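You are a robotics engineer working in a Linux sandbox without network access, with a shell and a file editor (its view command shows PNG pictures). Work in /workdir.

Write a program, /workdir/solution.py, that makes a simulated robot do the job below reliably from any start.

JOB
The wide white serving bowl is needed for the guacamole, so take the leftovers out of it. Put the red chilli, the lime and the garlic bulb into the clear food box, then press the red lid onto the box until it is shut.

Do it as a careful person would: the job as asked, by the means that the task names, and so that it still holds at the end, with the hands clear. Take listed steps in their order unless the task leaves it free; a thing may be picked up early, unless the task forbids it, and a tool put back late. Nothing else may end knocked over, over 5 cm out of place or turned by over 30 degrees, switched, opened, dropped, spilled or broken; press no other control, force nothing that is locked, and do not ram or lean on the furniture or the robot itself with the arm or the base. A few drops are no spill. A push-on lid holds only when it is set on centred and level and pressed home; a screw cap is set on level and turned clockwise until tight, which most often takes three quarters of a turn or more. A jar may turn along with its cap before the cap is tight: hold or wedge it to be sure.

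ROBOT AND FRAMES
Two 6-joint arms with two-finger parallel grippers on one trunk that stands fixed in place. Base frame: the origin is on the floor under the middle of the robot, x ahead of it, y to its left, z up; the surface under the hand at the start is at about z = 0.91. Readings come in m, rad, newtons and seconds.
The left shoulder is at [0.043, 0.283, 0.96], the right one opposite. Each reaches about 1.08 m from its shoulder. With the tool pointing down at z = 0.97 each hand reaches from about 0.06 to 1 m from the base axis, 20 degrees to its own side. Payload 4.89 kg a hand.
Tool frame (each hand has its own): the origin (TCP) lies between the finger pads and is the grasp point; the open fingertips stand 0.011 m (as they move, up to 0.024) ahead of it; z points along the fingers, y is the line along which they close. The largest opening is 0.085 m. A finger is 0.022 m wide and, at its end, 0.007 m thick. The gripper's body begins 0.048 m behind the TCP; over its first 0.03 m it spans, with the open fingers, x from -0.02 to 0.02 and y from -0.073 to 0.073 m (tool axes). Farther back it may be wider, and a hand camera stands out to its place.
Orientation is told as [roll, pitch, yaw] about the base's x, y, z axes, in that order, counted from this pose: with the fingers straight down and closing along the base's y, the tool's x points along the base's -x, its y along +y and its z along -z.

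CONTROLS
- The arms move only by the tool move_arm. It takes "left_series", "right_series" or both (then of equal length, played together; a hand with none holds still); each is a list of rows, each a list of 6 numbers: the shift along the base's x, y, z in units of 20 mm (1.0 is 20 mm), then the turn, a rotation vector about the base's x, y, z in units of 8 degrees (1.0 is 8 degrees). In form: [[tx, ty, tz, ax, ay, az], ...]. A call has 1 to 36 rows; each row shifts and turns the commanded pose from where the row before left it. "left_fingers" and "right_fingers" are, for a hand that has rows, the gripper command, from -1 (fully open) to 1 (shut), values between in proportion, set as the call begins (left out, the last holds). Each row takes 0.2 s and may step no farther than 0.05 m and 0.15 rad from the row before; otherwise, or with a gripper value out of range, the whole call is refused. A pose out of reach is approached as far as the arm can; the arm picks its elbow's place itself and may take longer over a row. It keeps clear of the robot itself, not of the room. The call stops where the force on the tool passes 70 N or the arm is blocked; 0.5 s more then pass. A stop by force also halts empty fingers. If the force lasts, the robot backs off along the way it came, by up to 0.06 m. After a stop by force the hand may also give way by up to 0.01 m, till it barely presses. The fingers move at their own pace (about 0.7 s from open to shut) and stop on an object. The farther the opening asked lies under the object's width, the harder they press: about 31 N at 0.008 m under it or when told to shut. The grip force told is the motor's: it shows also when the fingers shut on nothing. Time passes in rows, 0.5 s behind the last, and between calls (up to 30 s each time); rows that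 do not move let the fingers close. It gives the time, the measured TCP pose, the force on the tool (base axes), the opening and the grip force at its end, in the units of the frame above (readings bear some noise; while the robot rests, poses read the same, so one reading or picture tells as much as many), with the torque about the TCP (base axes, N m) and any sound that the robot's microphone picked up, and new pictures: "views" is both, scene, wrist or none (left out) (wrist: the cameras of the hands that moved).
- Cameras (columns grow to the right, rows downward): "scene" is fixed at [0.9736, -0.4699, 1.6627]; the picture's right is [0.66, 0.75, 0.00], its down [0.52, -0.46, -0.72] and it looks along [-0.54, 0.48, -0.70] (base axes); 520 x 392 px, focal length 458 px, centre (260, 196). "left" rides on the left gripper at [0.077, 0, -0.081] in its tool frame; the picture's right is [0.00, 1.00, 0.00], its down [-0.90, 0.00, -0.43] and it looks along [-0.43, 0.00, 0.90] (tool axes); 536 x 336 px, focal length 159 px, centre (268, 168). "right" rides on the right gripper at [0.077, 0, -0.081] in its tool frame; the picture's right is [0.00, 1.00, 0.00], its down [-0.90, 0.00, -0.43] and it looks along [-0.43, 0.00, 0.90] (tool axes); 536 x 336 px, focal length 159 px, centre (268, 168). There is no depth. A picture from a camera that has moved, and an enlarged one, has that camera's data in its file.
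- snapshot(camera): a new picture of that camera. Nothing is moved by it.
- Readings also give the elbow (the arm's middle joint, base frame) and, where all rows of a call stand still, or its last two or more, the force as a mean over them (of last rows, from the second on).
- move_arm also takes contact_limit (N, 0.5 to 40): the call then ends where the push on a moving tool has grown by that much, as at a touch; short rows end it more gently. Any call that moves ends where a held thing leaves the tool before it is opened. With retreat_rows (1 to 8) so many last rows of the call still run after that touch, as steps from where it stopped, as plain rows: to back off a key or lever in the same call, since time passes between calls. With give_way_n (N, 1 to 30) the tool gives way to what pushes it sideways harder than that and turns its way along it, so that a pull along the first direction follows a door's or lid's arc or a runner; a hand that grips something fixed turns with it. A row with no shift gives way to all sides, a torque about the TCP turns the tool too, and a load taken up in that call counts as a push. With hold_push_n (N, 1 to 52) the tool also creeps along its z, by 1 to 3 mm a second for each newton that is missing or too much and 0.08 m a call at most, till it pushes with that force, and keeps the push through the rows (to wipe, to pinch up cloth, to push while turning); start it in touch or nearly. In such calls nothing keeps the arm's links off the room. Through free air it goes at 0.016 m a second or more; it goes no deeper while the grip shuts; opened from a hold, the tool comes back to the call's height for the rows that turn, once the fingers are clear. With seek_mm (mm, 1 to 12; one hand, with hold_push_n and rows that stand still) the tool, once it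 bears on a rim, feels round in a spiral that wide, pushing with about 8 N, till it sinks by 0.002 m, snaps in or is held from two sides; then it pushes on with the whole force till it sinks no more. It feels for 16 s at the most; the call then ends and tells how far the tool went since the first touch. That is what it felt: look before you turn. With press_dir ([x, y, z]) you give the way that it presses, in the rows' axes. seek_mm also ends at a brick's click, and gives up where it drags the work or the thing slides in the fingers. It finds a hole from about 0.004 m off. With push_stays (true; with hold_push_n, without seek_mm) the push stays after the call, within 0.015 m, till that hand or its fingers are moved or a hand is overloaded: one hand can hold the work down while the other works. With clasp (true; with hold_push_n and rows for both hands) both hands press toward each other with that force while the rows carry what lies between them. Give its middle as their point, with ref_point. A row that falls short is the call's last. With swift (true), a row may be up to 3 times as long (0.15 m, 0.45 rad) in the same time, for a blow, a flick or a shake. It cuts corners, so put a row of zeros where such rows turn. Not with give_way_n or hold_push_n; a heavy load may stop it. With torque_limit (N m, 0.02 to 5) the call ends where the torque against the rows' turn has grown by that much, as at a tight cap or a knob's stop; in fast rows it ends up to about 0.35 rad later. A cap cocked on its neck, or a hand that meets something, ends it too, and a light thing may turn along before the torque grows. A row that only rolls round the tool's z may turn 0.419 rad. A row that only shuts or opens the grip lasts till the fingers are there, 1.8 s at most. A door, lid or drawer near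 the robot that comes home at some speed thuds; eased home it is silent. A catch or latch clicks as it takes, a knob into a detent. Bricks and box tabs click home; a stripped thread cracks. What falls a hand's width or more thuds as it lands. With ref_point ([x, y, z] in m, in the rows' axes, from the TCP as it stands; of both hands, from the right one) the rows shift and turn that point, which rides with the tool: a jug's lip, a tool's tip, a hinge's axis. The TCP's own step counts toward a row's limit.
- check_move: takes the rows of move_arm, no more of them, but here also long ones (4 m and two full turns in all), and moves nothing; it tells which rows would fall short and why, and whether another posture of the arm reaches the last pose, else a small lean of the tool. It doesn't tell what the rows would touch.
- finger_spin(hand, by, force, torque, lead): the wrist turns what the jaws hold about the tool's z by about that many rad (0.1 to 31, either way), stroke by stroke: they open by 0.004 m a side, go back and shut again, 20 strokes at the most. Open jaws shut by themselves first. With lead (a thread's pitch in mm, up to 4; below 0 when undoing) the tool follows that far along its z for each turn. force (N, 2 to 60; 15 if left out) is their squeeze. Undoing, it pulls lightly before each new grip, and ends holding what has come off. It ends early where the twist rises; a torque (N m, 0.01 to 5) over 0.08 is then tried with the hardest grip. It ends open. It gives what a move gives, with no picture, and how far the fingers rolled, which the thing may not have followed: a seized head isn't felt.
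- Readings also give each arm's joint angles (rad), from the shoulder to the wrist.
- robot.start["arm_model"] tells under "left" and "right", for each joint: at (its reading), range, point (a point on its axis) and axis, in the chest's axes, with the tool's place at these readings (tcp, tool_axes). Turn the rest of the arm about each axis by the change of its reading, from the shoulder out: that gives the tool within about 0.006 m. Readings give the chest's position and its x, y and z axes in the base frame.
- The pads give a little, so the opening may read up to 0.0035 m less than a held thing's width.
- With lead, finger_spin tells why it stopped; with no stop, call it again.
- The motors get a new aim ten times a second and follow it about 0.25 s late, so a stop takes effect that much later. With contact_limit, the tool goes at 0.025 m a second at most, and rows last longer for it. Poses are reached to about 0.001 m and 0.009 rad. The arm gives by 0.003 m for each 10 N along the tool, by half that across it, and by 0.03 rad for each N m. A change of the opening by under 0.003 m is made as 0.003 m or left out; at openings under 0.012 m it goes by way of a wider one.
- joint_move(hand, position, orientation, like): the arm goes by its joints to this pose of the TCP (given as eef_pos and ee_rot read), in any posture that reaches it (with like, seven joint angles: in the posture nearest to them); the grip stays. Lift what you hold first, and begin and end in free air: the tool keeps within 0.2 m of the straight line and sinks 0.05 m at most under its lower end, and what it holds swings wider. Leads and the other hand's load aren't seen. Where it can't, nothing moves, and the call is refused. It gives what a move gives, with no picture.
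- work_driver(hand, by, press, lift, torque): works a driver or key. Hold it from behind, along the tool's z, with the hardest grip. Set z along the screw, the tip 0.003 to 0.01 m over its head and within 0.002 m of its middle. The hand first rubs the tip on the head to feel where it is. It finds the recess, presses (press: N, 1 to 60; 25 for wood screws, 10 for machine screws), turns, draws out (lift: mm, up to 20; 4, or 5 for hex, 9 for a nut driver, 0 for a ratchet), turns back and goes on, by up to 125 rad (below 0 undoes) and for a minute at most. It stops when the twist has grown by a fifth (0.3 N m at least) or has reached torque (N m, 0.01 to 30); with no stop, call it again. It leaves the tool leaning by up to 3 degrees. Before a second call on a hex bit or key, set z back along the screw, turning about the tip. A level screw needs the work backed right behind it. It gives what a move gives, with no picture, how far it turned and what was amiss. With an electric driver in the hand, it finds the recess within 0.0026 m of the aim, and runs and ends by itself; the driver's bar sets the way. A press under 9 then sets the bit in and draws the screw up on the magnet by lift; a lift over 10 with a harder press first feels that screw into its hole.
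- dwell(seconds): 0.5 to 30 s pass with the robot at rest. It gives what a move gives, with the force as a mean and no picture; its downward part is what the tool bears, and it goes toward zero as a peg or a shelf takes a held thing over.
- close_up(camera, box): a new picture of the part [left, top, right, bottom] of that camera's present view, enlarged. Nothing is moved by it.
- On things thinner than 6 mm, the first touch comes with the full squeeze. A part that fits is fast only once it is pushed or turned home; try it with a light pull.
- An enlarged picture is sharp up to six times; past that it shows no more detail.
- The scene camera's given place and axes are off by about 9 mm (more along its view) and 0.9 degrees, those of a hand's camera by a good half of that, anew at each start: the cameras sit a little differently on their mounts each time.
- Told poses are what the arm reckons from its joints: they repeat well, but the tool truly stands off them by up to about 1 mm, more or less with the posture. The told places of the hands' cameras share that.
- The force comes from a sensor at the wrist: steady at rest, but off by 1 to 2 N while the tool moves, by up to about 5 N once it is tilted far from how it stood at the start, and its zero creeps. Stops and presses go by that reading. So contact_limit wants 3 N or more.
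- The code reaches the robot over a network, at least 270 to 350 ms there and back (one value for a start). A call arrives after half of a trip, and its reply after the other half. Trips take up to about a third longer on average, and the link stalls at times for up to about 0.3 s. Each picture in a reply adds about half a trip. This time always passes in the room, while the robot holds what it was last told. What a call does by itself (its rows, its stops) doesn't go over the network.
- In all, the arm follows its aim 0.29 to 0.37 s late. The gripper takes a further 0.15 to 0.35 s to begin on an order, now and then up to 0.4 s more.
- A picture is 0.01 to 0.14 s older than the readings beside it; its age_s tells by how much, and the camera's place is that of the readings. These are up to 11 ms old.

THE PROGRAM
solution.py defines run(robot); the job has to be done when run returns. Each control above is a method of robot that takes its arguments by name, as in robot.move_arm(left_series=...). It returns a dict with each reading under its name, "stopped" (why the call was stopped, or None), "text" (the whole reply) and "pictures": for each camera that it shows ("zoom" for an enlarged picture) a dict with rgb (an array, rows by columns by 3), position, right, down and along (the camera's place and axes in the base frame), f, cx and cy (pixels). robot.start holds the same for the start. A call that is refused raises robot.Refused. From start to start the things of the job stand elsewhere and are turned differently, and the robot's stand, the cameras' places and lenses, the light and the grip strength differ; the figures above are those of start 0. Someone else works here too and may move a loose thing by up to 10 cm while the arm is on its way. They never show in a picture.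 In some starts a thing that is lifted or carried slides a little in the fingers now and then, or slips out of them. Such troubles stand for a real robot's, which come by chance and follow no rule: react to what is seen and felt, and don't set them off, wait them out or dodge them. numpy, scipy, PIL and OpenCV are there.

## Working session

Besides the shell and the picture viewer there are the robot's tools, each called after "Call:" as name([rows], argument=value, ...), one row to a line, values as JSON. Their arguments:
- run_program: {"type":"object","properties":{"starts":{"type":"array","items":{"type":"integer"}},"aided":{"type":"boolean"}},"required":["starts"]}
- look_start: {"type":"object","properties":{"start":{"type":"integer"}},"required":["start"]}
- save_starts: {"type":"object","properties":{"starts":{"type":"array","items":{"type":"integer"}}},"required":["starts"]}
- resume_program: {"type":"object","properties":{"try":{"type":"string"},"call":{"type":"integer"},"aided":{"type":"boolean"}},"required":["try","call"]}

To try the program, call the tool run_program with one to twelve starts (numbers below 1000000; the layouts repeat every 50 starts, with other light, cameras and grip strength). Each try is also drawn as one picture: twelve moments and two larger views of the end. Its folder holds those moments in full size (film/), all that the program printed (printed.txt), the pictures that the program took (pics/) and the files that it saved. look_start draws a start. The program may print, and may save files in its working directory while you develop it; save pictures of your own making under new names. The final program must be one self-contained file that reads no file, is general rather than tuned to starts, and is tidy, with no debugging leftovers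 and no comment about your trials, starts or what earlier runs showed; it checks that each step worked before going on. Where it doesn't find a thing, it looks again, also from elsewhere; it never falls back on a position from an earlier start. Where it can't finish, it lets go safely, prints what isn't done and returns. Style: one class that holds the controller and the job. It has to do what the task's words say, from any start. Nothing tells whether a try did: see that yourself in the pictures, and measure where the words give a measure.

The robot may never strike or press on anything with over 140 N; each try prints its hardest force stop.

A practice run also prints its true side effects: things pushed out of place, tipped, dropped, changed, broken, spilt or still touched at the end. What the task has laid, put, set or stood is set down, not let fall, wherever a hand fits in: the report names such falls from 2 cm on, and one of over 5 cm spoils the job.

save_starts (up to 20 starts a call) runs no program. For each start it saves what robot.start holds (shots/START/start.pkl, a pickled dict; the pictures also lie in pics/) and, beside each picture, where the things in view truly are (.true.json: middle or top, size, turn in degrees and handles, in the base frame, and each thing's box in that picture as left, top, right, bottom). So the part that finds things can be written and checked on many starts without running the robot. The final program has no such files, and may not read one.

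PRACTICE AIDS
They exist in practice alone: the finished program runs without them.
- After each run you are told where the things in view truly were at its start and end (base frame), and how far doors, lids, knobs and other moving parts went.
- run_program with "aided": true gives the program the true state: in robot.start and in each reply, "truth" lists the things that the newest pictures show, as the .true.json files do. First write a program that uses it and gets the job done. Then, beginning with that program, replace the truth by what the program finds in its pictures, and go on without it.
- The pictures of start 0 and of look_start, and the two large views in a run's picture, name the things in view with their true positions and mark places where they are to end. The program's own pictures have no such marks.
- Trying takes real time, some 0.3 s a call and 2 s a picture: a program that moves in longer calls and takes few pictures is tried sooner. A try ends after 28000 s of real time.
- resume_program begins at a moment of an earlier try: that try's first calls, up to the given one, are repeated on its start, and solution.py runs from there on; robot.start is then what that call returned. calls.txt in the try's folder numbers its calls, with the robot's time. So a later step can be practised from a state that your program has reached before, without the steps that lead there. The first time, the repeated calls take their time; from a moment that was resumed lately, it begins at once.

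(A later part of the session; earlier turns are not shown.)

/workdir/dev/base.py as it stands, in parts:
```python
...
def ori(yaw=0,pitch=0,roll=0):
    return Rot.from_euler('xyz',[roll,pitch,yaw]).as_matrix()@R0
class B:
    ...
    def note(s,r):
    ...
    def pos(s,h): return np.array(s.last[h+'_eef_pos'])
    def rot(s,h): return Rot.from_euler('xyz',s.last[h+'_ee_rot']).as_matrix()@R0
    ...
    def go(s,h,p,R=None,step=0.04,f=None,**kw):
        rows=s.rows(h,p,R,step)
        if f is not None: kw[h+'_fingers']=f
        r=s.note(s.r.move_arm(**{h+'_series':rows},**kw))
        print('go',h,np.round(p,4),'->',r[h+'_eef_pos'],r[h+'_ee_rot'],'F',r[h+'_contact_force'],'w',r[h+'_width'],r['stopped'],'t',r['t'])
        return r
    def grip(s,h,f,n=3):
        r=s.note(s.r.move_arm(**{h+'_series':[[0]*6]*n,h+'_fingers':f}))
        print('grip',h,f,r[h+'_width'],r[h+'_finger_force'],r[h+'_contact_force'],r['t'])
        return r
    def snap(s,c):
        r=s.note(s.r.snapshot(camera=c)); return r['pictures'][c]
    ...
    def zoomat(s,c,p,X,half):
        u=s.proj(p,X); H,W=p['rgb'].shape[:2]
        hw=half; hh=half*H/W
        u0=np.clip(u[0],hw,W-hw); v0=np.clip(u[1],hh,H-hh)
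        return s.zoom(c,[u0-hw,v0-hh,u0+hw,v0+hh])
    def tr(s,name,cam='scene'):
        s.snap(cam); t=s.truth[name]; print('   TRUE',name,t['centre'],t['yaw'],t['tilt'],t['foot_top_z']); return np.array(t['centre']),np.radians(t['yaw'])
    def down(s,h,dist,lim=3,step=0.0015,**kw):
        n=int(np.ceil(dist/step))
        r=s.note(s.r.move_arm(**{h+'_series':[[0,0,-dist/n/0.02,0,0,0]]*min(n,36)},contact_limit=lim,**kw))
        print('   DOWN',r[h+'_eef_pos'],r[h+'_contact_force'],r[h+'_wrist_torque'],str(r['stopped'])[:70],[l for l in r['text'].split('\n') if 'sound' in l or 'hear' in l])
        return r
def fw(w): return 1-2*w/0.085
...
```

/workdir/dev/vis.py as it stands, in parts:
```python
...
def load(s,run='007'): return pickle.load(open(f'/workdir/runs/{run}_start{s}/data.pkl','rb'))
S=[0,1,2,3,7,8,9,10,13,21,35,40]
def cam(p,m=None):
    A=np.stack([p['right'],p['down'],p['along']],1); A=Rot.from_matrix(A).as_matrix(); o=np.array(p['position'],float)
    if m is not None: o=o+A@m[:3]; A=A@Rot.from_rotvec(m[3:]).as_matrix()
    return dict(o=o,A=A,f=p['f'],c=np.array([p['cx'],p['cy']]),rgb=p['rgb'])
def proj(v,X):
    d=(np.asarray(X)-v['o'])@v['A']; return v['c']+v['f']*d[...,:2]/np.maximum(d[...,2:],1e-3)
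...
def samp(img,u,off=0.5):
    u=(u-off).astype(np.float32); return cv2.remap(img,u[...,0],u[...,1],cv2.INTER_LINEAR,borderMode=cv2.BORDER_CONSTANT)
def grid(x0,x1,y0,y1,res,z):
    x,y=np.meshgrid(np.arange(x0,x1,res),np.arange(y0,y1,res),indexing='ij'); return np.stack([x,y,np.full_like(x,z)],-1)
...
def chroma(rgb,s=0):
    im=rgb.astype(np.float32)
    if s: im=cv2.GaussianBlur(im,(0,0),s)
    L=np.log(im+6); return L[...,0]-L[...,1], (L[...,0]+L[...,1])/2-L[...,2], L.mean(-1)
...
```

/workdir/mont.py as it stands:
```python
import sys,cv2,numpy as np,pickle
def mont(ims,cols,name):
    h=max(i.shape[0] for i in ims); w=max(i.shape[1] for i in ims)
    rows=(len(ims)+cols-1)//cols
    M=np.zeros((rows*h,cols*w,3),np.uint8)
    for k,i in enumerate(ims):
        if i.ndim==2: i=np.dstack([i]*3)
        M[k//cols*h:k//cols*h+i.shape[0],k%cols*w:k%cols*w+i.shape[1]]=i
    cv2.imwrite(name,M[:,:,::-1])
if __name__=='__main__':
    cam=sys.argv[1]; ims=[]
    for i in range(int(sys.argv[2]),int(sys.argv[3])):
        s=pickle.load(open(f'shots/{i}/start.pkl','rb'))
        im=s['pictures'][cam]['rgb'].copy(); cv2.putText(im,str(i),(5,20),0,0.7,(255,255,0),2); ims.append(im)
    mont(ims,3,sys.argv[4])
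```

View /workdir/v/a.png

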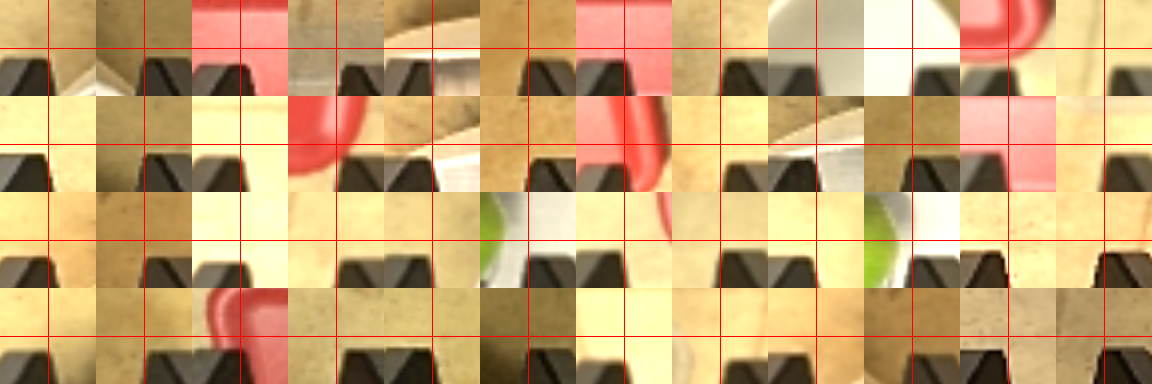

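```bash
cd /workdir/dev; cat > t2.py <<'E'
from vis import *
M=pickle.load(open('M.pkl','rb')); ims=[]
for s in [0,7,8,9,13,21]:
  D=load(s)
  for k in ['box0z']:
    p=D[k]; r,y,l=chroma(p['rgb'],1.2)
    ims+= [p['rgb'],np.clip((y-np.median(y))*400+128,0,255).astype(np.uint8),np.clip((l-np.median(l))*400+128,0,255).astype(np.uint8)]
ims=[cv2.resize(i,None,fx=0.8,fy=0.8,interpolation=cv2.INTER_AREA) for i in ims]
mont(ims,3,'/workdir/v/a.png')
E
python3 t2.py
```

```text
(no output)
```

View /workdir/v/a.png

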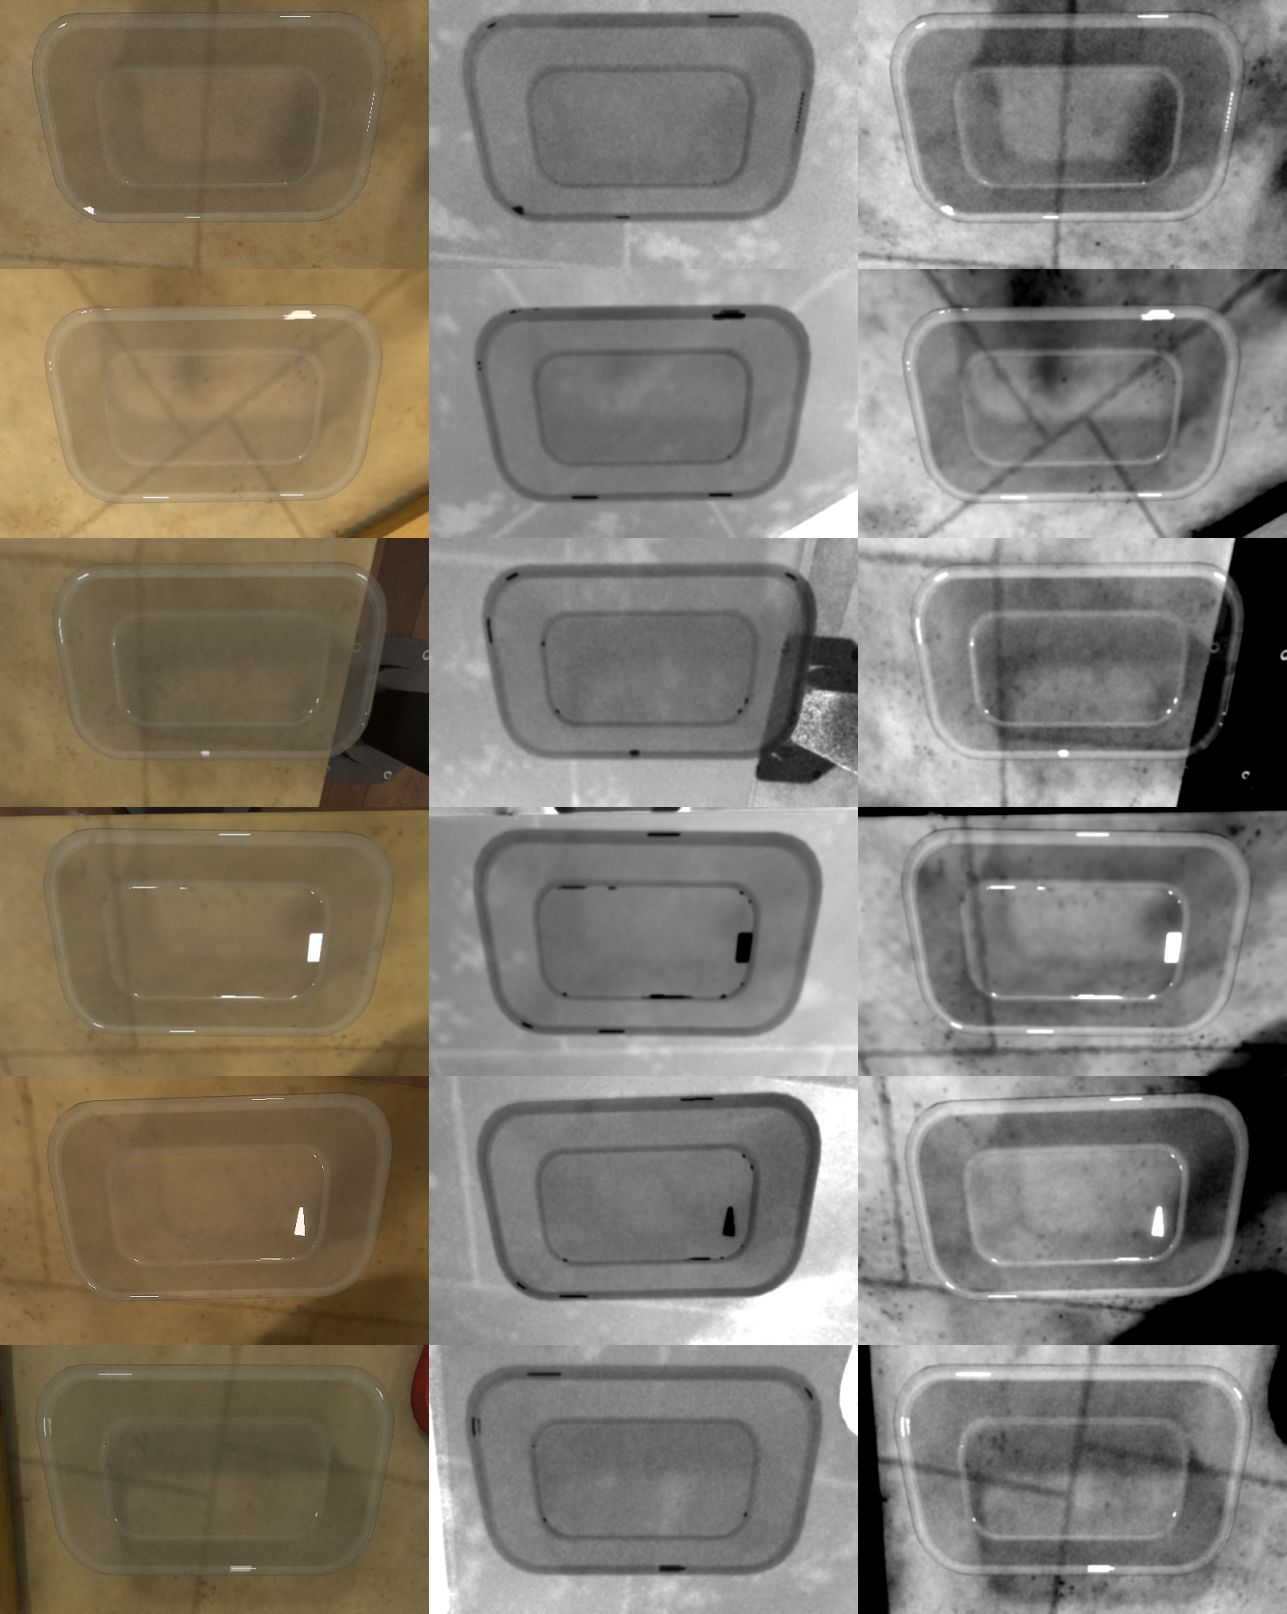

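```bash
cd /workdir/dev; cat >> vis.py <<'E'
def outline(a,b,r,step=0.003):
    P,N=[],[]
    for q,(sx,sy) in enumerate(((1,1),(-1,1),(-1,-1),(1,-1))):
        t=q*np.pi/2+(np.arange(round(r*np.pi/2/step))+0.5)/round(r*np.pi/2/step)*np.pi/2
        n=np.c_[np.cos(t),np.sin(t)]; P.append([sx*(a-r),sy*(b-r)]+r*n); N.append(n)
        n=np.array([np.cos((q+1)*np.pi/2),np.sin((q+1)*np.pi/2)]).round(); L=(a if q%2==0 else b)-r
        s=((np.arange(round(2*L/step))+0.5)/round(2*L/step)*2-1)*L
        P.append(n*[a,b]+s[:,None]*[-n[1],n[0]]); N.append(np.tile(n,(len(s),1)))
    P,N=np.vstack(P),np.vstack(N); z=np.zeros((len(P),1)); return np.hstack([P,z]),np.hstack([N,z])
def rz(a): return Rot.from_euler('z',a).as_matrix()
def boxmap(v):
    r,y,l=chroma(v['rgb'],0.7); ok=(l>3.6)&(r<0.6)&(r>-0.05)
    return y,cv2.erode(ok.astype(np.uint8),np.ones((5,5))).astype(np.float32)
def lidmap(v):
    im=cv2.GaussianBlur(v['rgb'].astype(np.float32),(0,0),0.6)
    y=-(im[...,0]-im[...,1])/(im.sum(-1)+15)*2.5
    ok=im.max(-1)>38
    return y,cv2.erode(ok.astype(np.uint8),np.ones((3,3))).astype(np.float32)
def search(vs,mp,shape,z,area=(0.3,1.0,-0.6,0.55),res=0.003,g0=0.012):
    G=grid(*area,res,z); F=np.zeros(G.shape[:2]+(2,),np.float32); C=np.zeros(G.shape[:2],np.float32)
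    for v in vs:
        y,ok=mp(v); u=proj(v,G); y=cv2.GaussianBlur(samp(y,u),(0,0),0.8); ok=cv2.erode((samp(ok,u)>0.99).astype(np.float32),np.ones((3,3)))
        g=np.stack(np.gradient(y),-1); F+=g/np.sqrt((g**2).sum(-1,keepdims=True)+g0**2)*ok[...,None]; C+=ok
    F/=np.maximum(C,max(1,len(vs)/3))[...,None]
    P,N=outline(*shape); k=int(np.hypot(*shape[:2])/res)+2; yaws=np.radians(np.arange(0,180,4)); Sx=[]
    for a in yaws:
        K=np.zeros((2*k+1,2*k+1,2),np.float32); ij=np.round((P@rz(a).T)[:,:2]/res).astype(int)+k
        np.add.at(K,(ij[:,0],ij[:,1]),(N@rz(a).T)[:,:2]/len(P))
        Sx.append(sum(cv2.filter2D(F[...,c],-1,K[...,c],borderType=cv2.BORDER_CONSTANT) for c in(0,1)))
    Sx=np.array(Sx); a,i,j=np.unravel_index(Sx.argmax(),Sx.shape); best=Sx[a,i,j]
    Sx[:,max(i-15,0):i+15,max(j-15,0):j+15]=0
    return G[i,j],yaws[a],best,Sx.max()
def edges(v,maps,p,R,P,N,levels,reach,thr):
    y,ok=maps
    X=np.stack([(P-N*ins+[0,0,dz])@R.T+p for ins,dz in levels]); Nw=N@R.T; T=np.cross(R[:,2],Nw)
    side=np.cross(T,X[0]-v['o']); side*=np.sign((side*Nw).sum(-1))[:,None]
    d=X-v['o']; k=((d*side).sum(-1)/np.linalg.norm(d,axis=-1)).argmax(0); X=X[k,np.arange(len(P))]
    u=proj(v,X); t=proj(v,X+T*0.001)-u; n=np.c_[t[:,1],-t[:,0]]; n/=np.linalg.norm(n,axis=1,keepdims=True)
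    n*=np.sign((n*(proj(v,X+Nw*0.001)-u)).sum(-1))[:,None]
    mm=np.linalg.norm(X-v['o'],axis=1)/v['f']
    w=max(1.5,0.0007/np.median(mm)); L=max(reach/np.median(mm),2)+w
    s=np.arange(-np.ceil(L*2),np.ceil(L*2)+1)/2
    U=u[:,None]+s[None,:,None]*n[:,None]
    prof=np.mean([samp(y,U+c*t[:,None]) for c in(-1,-0.5,0,0.5,1)],0); good=samp(ok,U)>0.99
    h=int(round(w*2)); ker=np.r_[-np.ones(h),0,np.ones(h)]/h
    D=cv2.filter2D(prof,-1,ker[None]); D[cv2.erode(good.astype(np.uint8),np.ones((1,2*h+1)))==0]=-1; D[:,:h]=D[:,-h:]=-1
    j=np.clip(D.argmax(1),1,len(s)-2); i=np.arange(len(P)); a,b,c=D[i,j-1],D[i,j],D[i,j+1]
    use=(b>thr)&(a>-1)&(c>-1); e=s[j]+0.25*(c-a)/np.maximum(2*b-a-c,1e-6)
    vis=good[:,len(s)//2]
    return dict(v=v,X=((X-p)@R)[use],u=(u+e[:,None]*n)[use],n=n[use],mm=mm[use],idx=i[use],vis=vis.sum(),b=b[use])
def fit(vs,mp,shape,levels,p,R,free=(0,1,5),reaches=(0.007,0.003,0.0015),thr=0.05,prior=0.02):
    P,N=outline(*shape); maps=[mp(v) for v in vs]; free=list(free)
    for reach in reaches:
        E=[edges(v,m,p,R,P,N,levels,reach,thr) for v,m in zip(vs,maps)]
        def pose(x):
            d=np.zeros(6); d[free]=x; return p+d[:3],Rot.from_rotvec(d[3:]).as_matrix()@R
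        def f(x):
            q,Q=pose(x); return np.concatenate([((e['u']-proj(e['v'],e['X']@Q.T+q))*e['n']).sum(-1)*e['mm'] for e in E]+[x*prior])
        r=least_squares(f,np.zeros(len(free)),loss='cauchy',f_scale=reach/5,x_scale=0.01); p,R=pose(r.x)
    res=r.fun[:-len(free)]
    return p,R,(abs(res)<0.001).sum()/len(P)/len(vs),res,np.concatenate([e['idx'] for e in E])
def yawof(R): return np.arctan2(R[1,0],R[0,0])
def wrap(a): return (a+np.pi/2)%np.pi-np.pi/2
E
cat > t2.py <<'E'
from vis import *
M=pickle.load(open('M.pkl','rb'))
BOX=(0.081,0.045,0.024); LID=(0.085,0.049,0.027)
rb={};rl={}
for s in S:
  D=load(s); T=D['box1']['truth']; tb=T['food box']; tl=T['lid']
  vs=[cam(D[f'{k}_{h}'],M[s,h]) for k in ['start','cal0','cal1','cal2'] for h in ('left','right')]
  t=time.time(); p,a,b,b2=search(vs,boxmap,BOX,0.97); t=time.time()-t
  o=f'{s} coarse {np.round((p-tb["centre"])[:2]*1000)} {np.degrees(wrap(a-np.radians(tb["yaw"]))):.0f} {b:.2f} {b2:.2f}'
  for k in ['box0z','box1z']:
    q,R,g,res,idx=fit([cam(D[k],M[s,'right'])],boxmap,BOX,[(0,0)],p,rz(a),free=(0,1,2,5))
    o+=f' | {np.round((q-tb["centre"])*1000,1)} {np.degrees(wrap(yawof(R)-np.radians(tb["yaw"]))):.2f} {g:.2f}'
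    for i,r in zip(idx,res): rb.setdefault(i,[]).append(r)
  print(o)
  p,a,b,b2=search(vs,lidmap,LID,0.92,g0=0.06)
  o=f'   lid {np.round((p-tl["centre"])[:2]*1000)} {np.degrees(wrap(a-np.radians(tl["yaw"]))):.0f} {b:.2f} {b2:.2f}'
  p[2]=0.91
  q,R,g,res,idx=fit([cam(D['lid0z'],M[s,'right'])],lidmap,LID,[(0,0),(0,0.014),(0.001,0.016),(0.003,0.017)],p,rz(a),thr=0.15)
  print(o,f' | {np.round((q-tl["centre"])*1000,1)} {np.degrees(wrap(yawof(R)-np.radians(tl["yaw"]))):.2f} {g:.2f}')
  for i,r in zip(idx,res): rl.setdefault(i,[]).append(r)
np.set_printoptions(linewidth=200,suppress=True)
print(np.round([np.median(rb[i])*1000 for i in sorted(rb)][:80],1)); print(np.round([np.median(rl[i])*1000 for i in sorted(rl)],1))
E
python3 t2.py
```

```text
0 coarse [-1.  0.] 1 0.85 0.43 | [ 0.6  1.8 28.7] 0.21 0.81 | [ 0.5  1.7 28.7] 0.19 0.69
   lid [ 0. -1.] 2 0.81 0.41  | [ 0.6  1.1 -8. ] -0.04 0.77
1 coarse [-1.  1.] -2 0.81 0.36 | [-1.   1.1 28.7] -0.14 0.79 | [-0.9  1.2 28.3] -0.16 0.67
   lid [-3.  1.] 2 0.84 0.41  | [-0.7  1.3 -8. ] 0.08 0.67
2 coarse [1. 2.] 0 0.89 0.40 | [ 1.4  1.3 28.1] 0.10 0.75 | [ 1.   1.3 28.1] 0.21 0.56
   lid [-1.  1.] 2 0.83 0.42  | [ 1.4  1.5 -8. ] -0.02 0.68
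3 coarse [-7.  1.] 1 0.82 0.39 | [-0.1  1.  28. ] -0.24 0.92 | [ 0.2  1.5 27.4] -0.52 0.92
   lid [0. 1.] 2 0.87 0.41  | [-0.2  0.6 -8. ] -0.11 0.70
7 coarse [-3.  0.] 1 0.82 0.40 | [-0.1  0.6 27.7] 0.30 0.82 | [ 0.1  0.7 27.5] 0.33 0.71
   lid [0. 1.] 2 0.79 0.42  | [ 0.   0.9 -8. ] 0.02 0.70
8 coarse [0. 0.] 0 0.81 0.34 | [-1.4 -1.4 28. ] -0.02 0.76 | [-1.5 -1.2 27.9] -0.04 0.70
   lid [-3. -2.] -2 0.83 0.42  | [-1.7 -0.9 -8. ] -0.04 0.66
9 coarse [ 1. -2.] -1 0.90 0.43 | [ 1.4  1.6 28.4] -0.20 0.91 | [ 0.8  1.6 28.3] -0.28 0.70
   lid [0. 3.] -2 0.88 0.43  | [ 1.9  1.1 -8. ] 0.07 0.67
10 coarse [-3.  0.] 0 0.84 0.43 | [-1.3 -0.3 28. ] 0.30 0.93 | [-1.2  0.  28.1] 0.18 0.63
   lid [-1.  0.] 2 0.89 0.42  | [-0.8 -0.2 -8. ] -0.03 0.69
13 coarse [ 1. -3.] -1 0.89 0.39 | [-1.  -1.  28.1] 0.46 0.92 | [-1.  -0.6 28.3] 0.39 0.72
   lid [0. 1.] -2 0.90 0.42  | [-0.7 -0.7 -8. ] -0.11 0.70
21 coarse [-5. -1.] -2 0.85 0.43 | [-1.3  0.5 28.2] -0.18 0.91 | [-0.8  1.3 28.1] -0.09 0.72
   lid [-1.  2.] 2 0.87 0.40  | [-0.7  0.7 -8. ] -0.09 0.70
35 coarse [-2.  3.] -1 0.78 0.37 | [-0.1  1.5 28.2] -0.03 0.69 | [-0.5  2.  28. ] -0.20 0.60
   lid [1. 1.] 2 0.89 0.39  | [-0.2  1.6 -8. ] 0.19 0.68
40 coarse [ 0. -2.] 3 0.90 0.42 | [ 0.  -0.9 28.2] 0.42 0.76 | [ 0.  -0.3 27.8] 0.32 0.46
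   lid [1. 0.] 2 0.89 0.42  | [ 0.1 -1.3 -8. ] -0.02 0.79
[-0.1 -0.1 -0.4 -0.2 -0.2 -0.4 -0.3 -0.5 -0.1 -0.5 -0.6 -0.5 -0.4  0.   0.1  0.1  0.1  0.1  0.1  0.1  0.1  0.1  0.1  0.   0.1  0.1  0.1  0.1  0.1  0.1  0.1  0.1  0.   0.   0.   0.1  0.1  0.   0.
  0.1  0.  -0.   0.  -0.  -0.  -0.  -0.  -0.  -0.  -0.  -0.1 -0.6 -0.7 -0.8 -0.8 -0.6 -0.6 -0.3 -0.3 -0.3 -0.3 -0.4 -0.3 -0.1  0.2  0.3  0.2  0.2  0.2  0.1  0.3  0.2  0.2  0.2  0.2  0.2  0.3  0.2
 -0.2 -0.2]
[-1.3 -1.4 -1.2 -1.2 -1.3 -1.4 -1.4 -1.3 -1.2 -1.  -0.4 -0.1 -0.1 -0.1 -0.1 -0.1 -0.1 -0.1 -0.1 -0.1 -0.1 -0.1 -0.1 -0.1 -0.1 -0.1 -0.1 -0.1 -0.1 -0.1 -0.1 -0.1 -0.1 -0.1 -0.1 -0.1 -0.1 -0.1 -0.1
 -0.1 -0.1 -0.1 -0.1 -0.1 -0.1 -0.1 -0.1 -0.1 -0.4 -1.  -1.1 -1.4 -1.4 -1.3 -1.2 -0.9 -0.8 -0.3 -0.1 -0.1 -0.1 -0.1 -0.1 -0.1 -0.1 -0.1 -0.1 -0.1 -0.1 -0.1 -0.1 -0.3 -0.7 -0.8 -1.1 -1.2 -1.2 -1.2
 -1.3 -1.3 -1.3 -1.3 -1.2 -1.2 -1.  -1.  -0.6 -0.4 -0.4 -0.4 -0.4 -0.4 -0.4 -0.4 -0.4 -0.4 -0.4 -0.4 -0.4 -0.4 -0.4 -0.4 -0.4 -0.4 -0.4 -0.4 -0.4 -0.5 -0.5 -0.5 -0.5 -0.5 -0.5 -0.5 -0.5 -0.5 -0.5
 -0.5 -0.5 -0.5 -0.5 -0.5 -0.5 -0.5 -0.7 -1.1 -1.2 -1.4 -1.2 -1.3 -1.3 -1.3 -1.3 -1.3 -1.3 -1.3 -1.3 -1.2 -1.1 -0.7 -0.4 -0.4 -0.4 -0.4 -0.4 -0.4 -0.5 -0.5 -0.5 -0.5 -0.5 -0.5 -0.5 -0.8]
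```

```bash
cd /workdir/dev; cat > t3.py <<'E'
from vis import *
M=pickle.load(open('M.pkl','rb')); ims=[]
for s,k in [(1,'bowl0z'),(7,'bowl1z'),(9,'bowl0z'),(10,'bowl1z'),(21,'bowl0z')]:
  D=load(s)
  p=D[k]; r,y,l=chroma(p['rgb'],1.2)
  print(s,np.median(r),np.median(y),np.median(l))
  ims+= [p['rgb'],np.clip((r-np.median(r))*1000+100,0,255).astype(np.uint8),np.clip((y-np.median(y))*700+100,0,255).astype(np.uint8)]
ims=[cv2.resize(i,None,fx=0.8,fy=0.8,interpolation=cv2.INTER_AREA) for i in ims]
mont(ims,3,'/workdir/v/a.png')
E
python3 t3.py
```

```text
1 0.11625004 0.2597463 4.593835
7 0.08824611 0.19273758 4.740333
9 0.11067176 0.2708168 4.676963
10 0.045754433 0.18493319 4.6775017
21 0.04547143 0.19608045 4.708447
```

View /workdir/v/a.png

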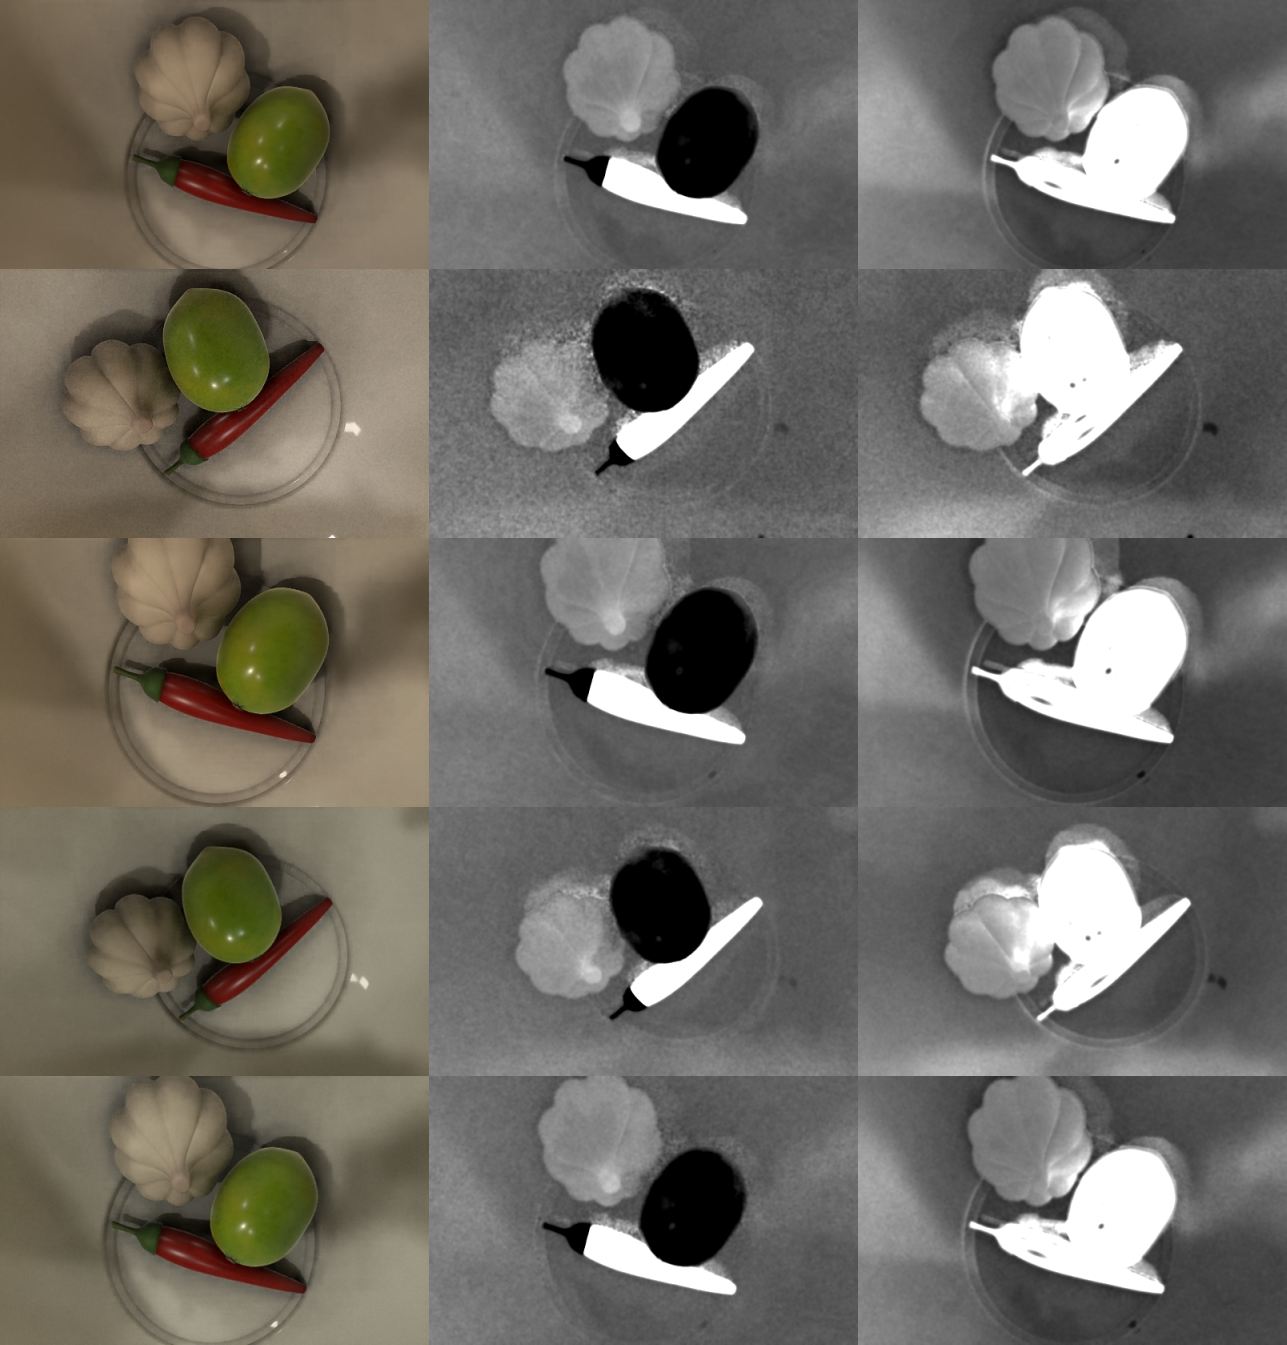

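```bash
cd /workdir; cat dev/base.py > solution.py; cat >> solution.py <<'E'
import builtins
LOG=[]
def print(*a): LOG.append(' '.join(str(x) for x in a))
def run(robot):
    b=B(robot); D={}
    bowl=np.array(b.truth['serving bowl']['centre']); box=np.array(b.truth['food box']['centre'])
    for k in range(3):
        r=b.note(robot.move_arm(right_series=[[0]*6])); builtins.print('zero',r['right_eef_pos'],r['right_ee_rot'])
    for k in range(4):
        r=b.note(robot.move_arm(right_series=[[0.5*(-1)**k,0,0,0,0,0.1*(-1)**k]])); builtins.print('step',r['right_eef_pos'],r['right_ee_rot'])
    for k in range(4):
        r=b.note(robot.move_arm(right_series=[[0.02,0,0,0,0.02,0]])); builtins.print('tiny',r['right_eef_pos'],r['right_ee_rot'])
    b.go('right',[0.5,-0.14,1.15],ori(yaw=np.pi/2))
    b.go('left',[0.5,0.12,1.2],ori(yaw=-np.pi/2))
    b.go('left',[0.5,0.04,1.2],Rot.from_euler('x',-1.0).as_matrix()@ori(yaw=-np.pi/2))
    for w in (0.018,0.05):
        b.grip('right',fw(w)); p=b.snap('left'); D[w]=dict(b.zoomat('left',p,b.pos('right')+[0,0,0.03],110),tcp=b.pos('right'),R=b.rot('right'))
    pickle.dump(D,open('data.pkl','wb'))
    b.go('left',[0.55,0.2,1.15],ori(yaw=-np.pi/2),f=1)
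    b.go('right',[0.5,-0.35,1.2],ori())
    for dx,z in ((0.03,0.955),(0.05,0.96),(0.06,0.97),(0.07,0.98),(0.08,0.99),(0.09,1.005),(0.098,1.02)):
        b.go('left',[bowl[0]+dx,bowl[1],1.06],ori(yaw=-np.pi/2)); b.go('left',[bowl[0]+dx,bowl[1],z],ori(yaw=-np.pi/2))
        r=b.down('left',0.045); builtins.print('bowl',dx,r['left_eef_pos'],r['left_contact_force'])
    b.go('left',[0.7,0.2,1.1]); builtins.print(b.tr('serving bowl'))
    b.go('left',[box[0],box[1],1.08],ori(yaw=0.087)); box,by=b.tr('food box')
    b.go('left',[box[0],box[1],0.96],ori(yaw=by-np.pi/2)); r=b.down('left',0.04); builtins.print('box',r['left_eef_pos'],r['left_contact_force'])
    b.go('left',[box[0],box[1],1.08])
    open('log.txt','w').write('\n'.join(LOG))
E
```

```text
(no output)
```

Call:
run_program(starts=[0], aided=true)

```text
start 0: the program ran to its end; ended at 95 s after 50 calls; force stops 0; side effects: none; picture: runs/008_start0/film.png
truly, at the start (base frame, m): chilli middle [0.694, 0.204, 0.928], turned -108.0 degrees; food box middle [0.652, -0.096, 0.94], turned 95.0 degrees; lime middle [0.665, 0.227, 0.941], turned -34.0 degrees; garlic bulb middle [0.645, 0.183, 0.948], turned -41.0 degrees; lid middle [0.63, -0.341, 0.918], turned -90.0 degrees; serving bowl middle [0.69, 0.2, 0.96], turned -90.0 degrees; black phone middle [0.828, -0.254, 0.914], turned -85.0 degrees
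truly, at the end (base frame, m): chilli middle [0.699, 0.194, 0.926], turned -91.0 degrees; food box middle [0.652, -0.096, 0.94], turned 95.0 degrees; lime middle [0.662, 0.227, 0.942], turned -41.0 degrees; garlic bulb middle [0.645, 0.183, 0.948], turned -39.0 degrees; black phone middle [0.828, -0.254, 0.914], turned -85.0 degrees; lid middle [0.63, -0.341, 0.918], turned -90.0 degrees; scored avocado cube middle [0.942, -0.059, 0.953], turned 103.0 degrees; serving bowl middle [0.69, 0.2, 0.96], turned -90.0 degrees; scored avocado cube middle [0.944, -0.036, 0.951], turned 103.0 degrees; scored avocado cube middle [0.955, -0.011, 0.95], turned 103.0 degrees; big avocado half middle [0.964, -0.053, 0.955], turned 103.0 degrees; scored avocado cube middle [0.975, -0.03, 0.95], turned 103.0 degrees; scored avocado cube middle [0.99, -0.123, 0.95], turned 97.0 degrees; scored avocado cube middle [0.988, -0.174, 0.956], turned 97.0 degrees; scored avocado cube middle [0.991, -0.148, 0.953], turned 97.0 degrees; scored avocado cube middle [1.0, -0.191, 0.959], turned 97.0 degrees
zero [0.5115, -0.2283, 1.1932] [0.0, -0.004, 0.005]
zero [0.5115, -0.2283, 1.1932] [0.0, -0.004, 0.005]
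zero [0.5116, -0.2283, 1.1932] [0.0, -0.004, 0.005]
step [0.5218, -0.2285, 1.193] [0.0, -0.002, 0.019]
step [0.5119, -0.2285, 1.1929] [0.0, -0.003, 0.001]
step [0.5219, -0.2287, 1.193] [0.0, -0.004, 0.02]
step [0.5121, -0.2284, 1.1931] [0.0, -0.005, 0.002]
tiny [0.5122, -0.2284, 1.193] [0.0, -0.003, 0.002]
tiny [0.5122, -0.2284, 1.193] [0.0, -0.003, 0.002]
tiny [0.5128, -0.229, 1.1932] [0.0, 0.007, 0.002]
tiny [0.5134, -0.2282, 1.193] [0.0, 0.005, 0.002]
bowl 0.03 [0.7202, 0.2001, 0.9423] [0.2, 1.0, -0.1]
bowl 0.05 [0.7405, 0.2, 0.9442] [-0.8, 0.3, 0.3]
bowl 0.06 [0.7499, 0.1995, 0.9516] [-0.5, -0.1, 0.8]
bowl 0.07 [0.7609, 0.2006, 0.9641] [-0.8, 0.6, 0.8]
bowl 0.08 [0.7706, 0.2006, 0.9759] [-0.1, 0.1, 0.1]
bowl 0.09 [0.7798, 0.2002, 0.9878] [0.5, 0.9, 0.4]
bowl 0.098 [0.7883, 0.1998, 0.993] [-0.3, -0.1, -0.2]
(array([0.69, 0.2 , 0.96]), np.float64(-1.5707963267948966))
box [0.6525, -0.0963, 0.9386] [0.7, 0.2, 0.7]
```

```bash
cd /workdir/dev; cat > t4.py <<'E'
from vis import *
D=load(0,'008'); M=pickle.load(open('M.pkl','rb')); ims=[]
for w,p in D.items():
    v=cam(p,M[0,'left'])
    z,y=np.meshgrid(np.arange(-0.09,0.035,0.00025),np.arange(-0.08,0.08,0.00025),indexing='ij')
    X=np.stack([np.full_like(y,-0.011),y,z],-1)@p['R'].T+p['tcp']
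    im=np.clip(samp(p['rgb'],proj(v,X))*2.2,0,255).astype(np.uint8)
    im[::40,::4]=(255,255,0); im[::4,::40]=(255,255,0); im[360,:]=(255,0,0); im[:,320]=(255,0,0); ims.append(im)
mont(ims,2,'/workdir/v/a.png')
E
python3 t4.py
```

```text
(no output)
```

View /workdir/v/a.png

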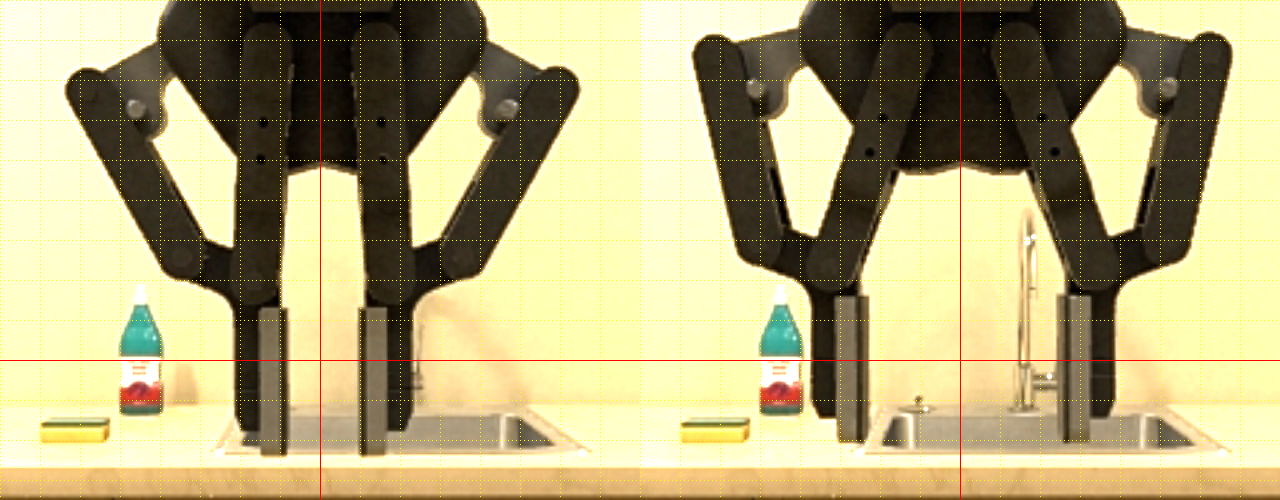

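```bash
cd /workdir/dev; cat > t3.py <<'E'
from vis import *
M=pickle.load(open('M.pkl','rb')); ims=[]
for s,k in [(0,'bowl0z'),(10,'bowl1z')]:
  D=load(s); v=cam(D[k],M[s,'left']); T=D[k]['truth']
  for n,z,hh in (('chilli',0.927,0.02),('lime',0.941,0.04),('garlic bulb',0.948,0.04)):
    c=np.array(T[n]['centre']); w=0.07 if n=='chilli' else 0.04
    a,b=np.meshgrid(np.arange(-w,w,0.00025),np.arange(-0.04,0.04,0.00025))
    X=np.stack([a,-b,0*a],-1)@rz(np.radians(T[n]['yaw'])).T+[c[0],c[1],z]
    im=np.clip(samp(v['rgb'],proj(v,X))*1.5,0,255).astype(np.uint8); im[::40,::4]=(0,0,255); im[::4,::40]=(0,0,255); ims.append(im)
cv2.imwrite('/workdir/v/a.png',np.vstack([np.hstack(ims[:3]),np.hstack(ims[3:])])[...,::-1])
for s in S[:6]:
  D=load(s); v=cam(D['box0z'],M[s,'right']); T=D['box0z']['truth']['food box']
  p,R,g,_,_=fit([v],boxmap,(0.081,0.045,0.025),[(0,0)],np.r_[T['centre'][:2],0.968],rz(np.radians(T['yaw'])))
  y,ok=boxmap(v); o=[]
  for z,lo,hi,ax in ((0.912,0.055,0.078,0),(0.912,0.022,0.042,1),(0.971,0.068,0.08,0),(0.971,0.032,0.044,1)):
    t=np.arange(lo,hi,0.0005); pr=0
    for sg in(-1,1):
      for c in np.linspace(-0.012,0.012,9):
        X=np.zeros((len(t),3)); X[:,ax]=sg*t; X[:,1-ax]=c; X=X@R.T+[p[0],p[1],z]; pr=pr+samp(y,proj(v,X)[None])[0]
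    o.append(t[pr.argmin()] if z<0.95 else t[np.gradient(pr).argmin()])
  print(s,np.round(o,4))
E
python3 t3.py
```

```text
0 [0.069  0.033  0.075  0.0395]
1 [0.069  0.0335 0.074  0.0395]
2 [0.069  0.0335 0.074  0.0395]
3 [0.068  0.034  0.0765 0.0405]
7 [0.0685 0.033  0.074  0.0395]
8 [0.069  0.033  0.074  0.0395]
```

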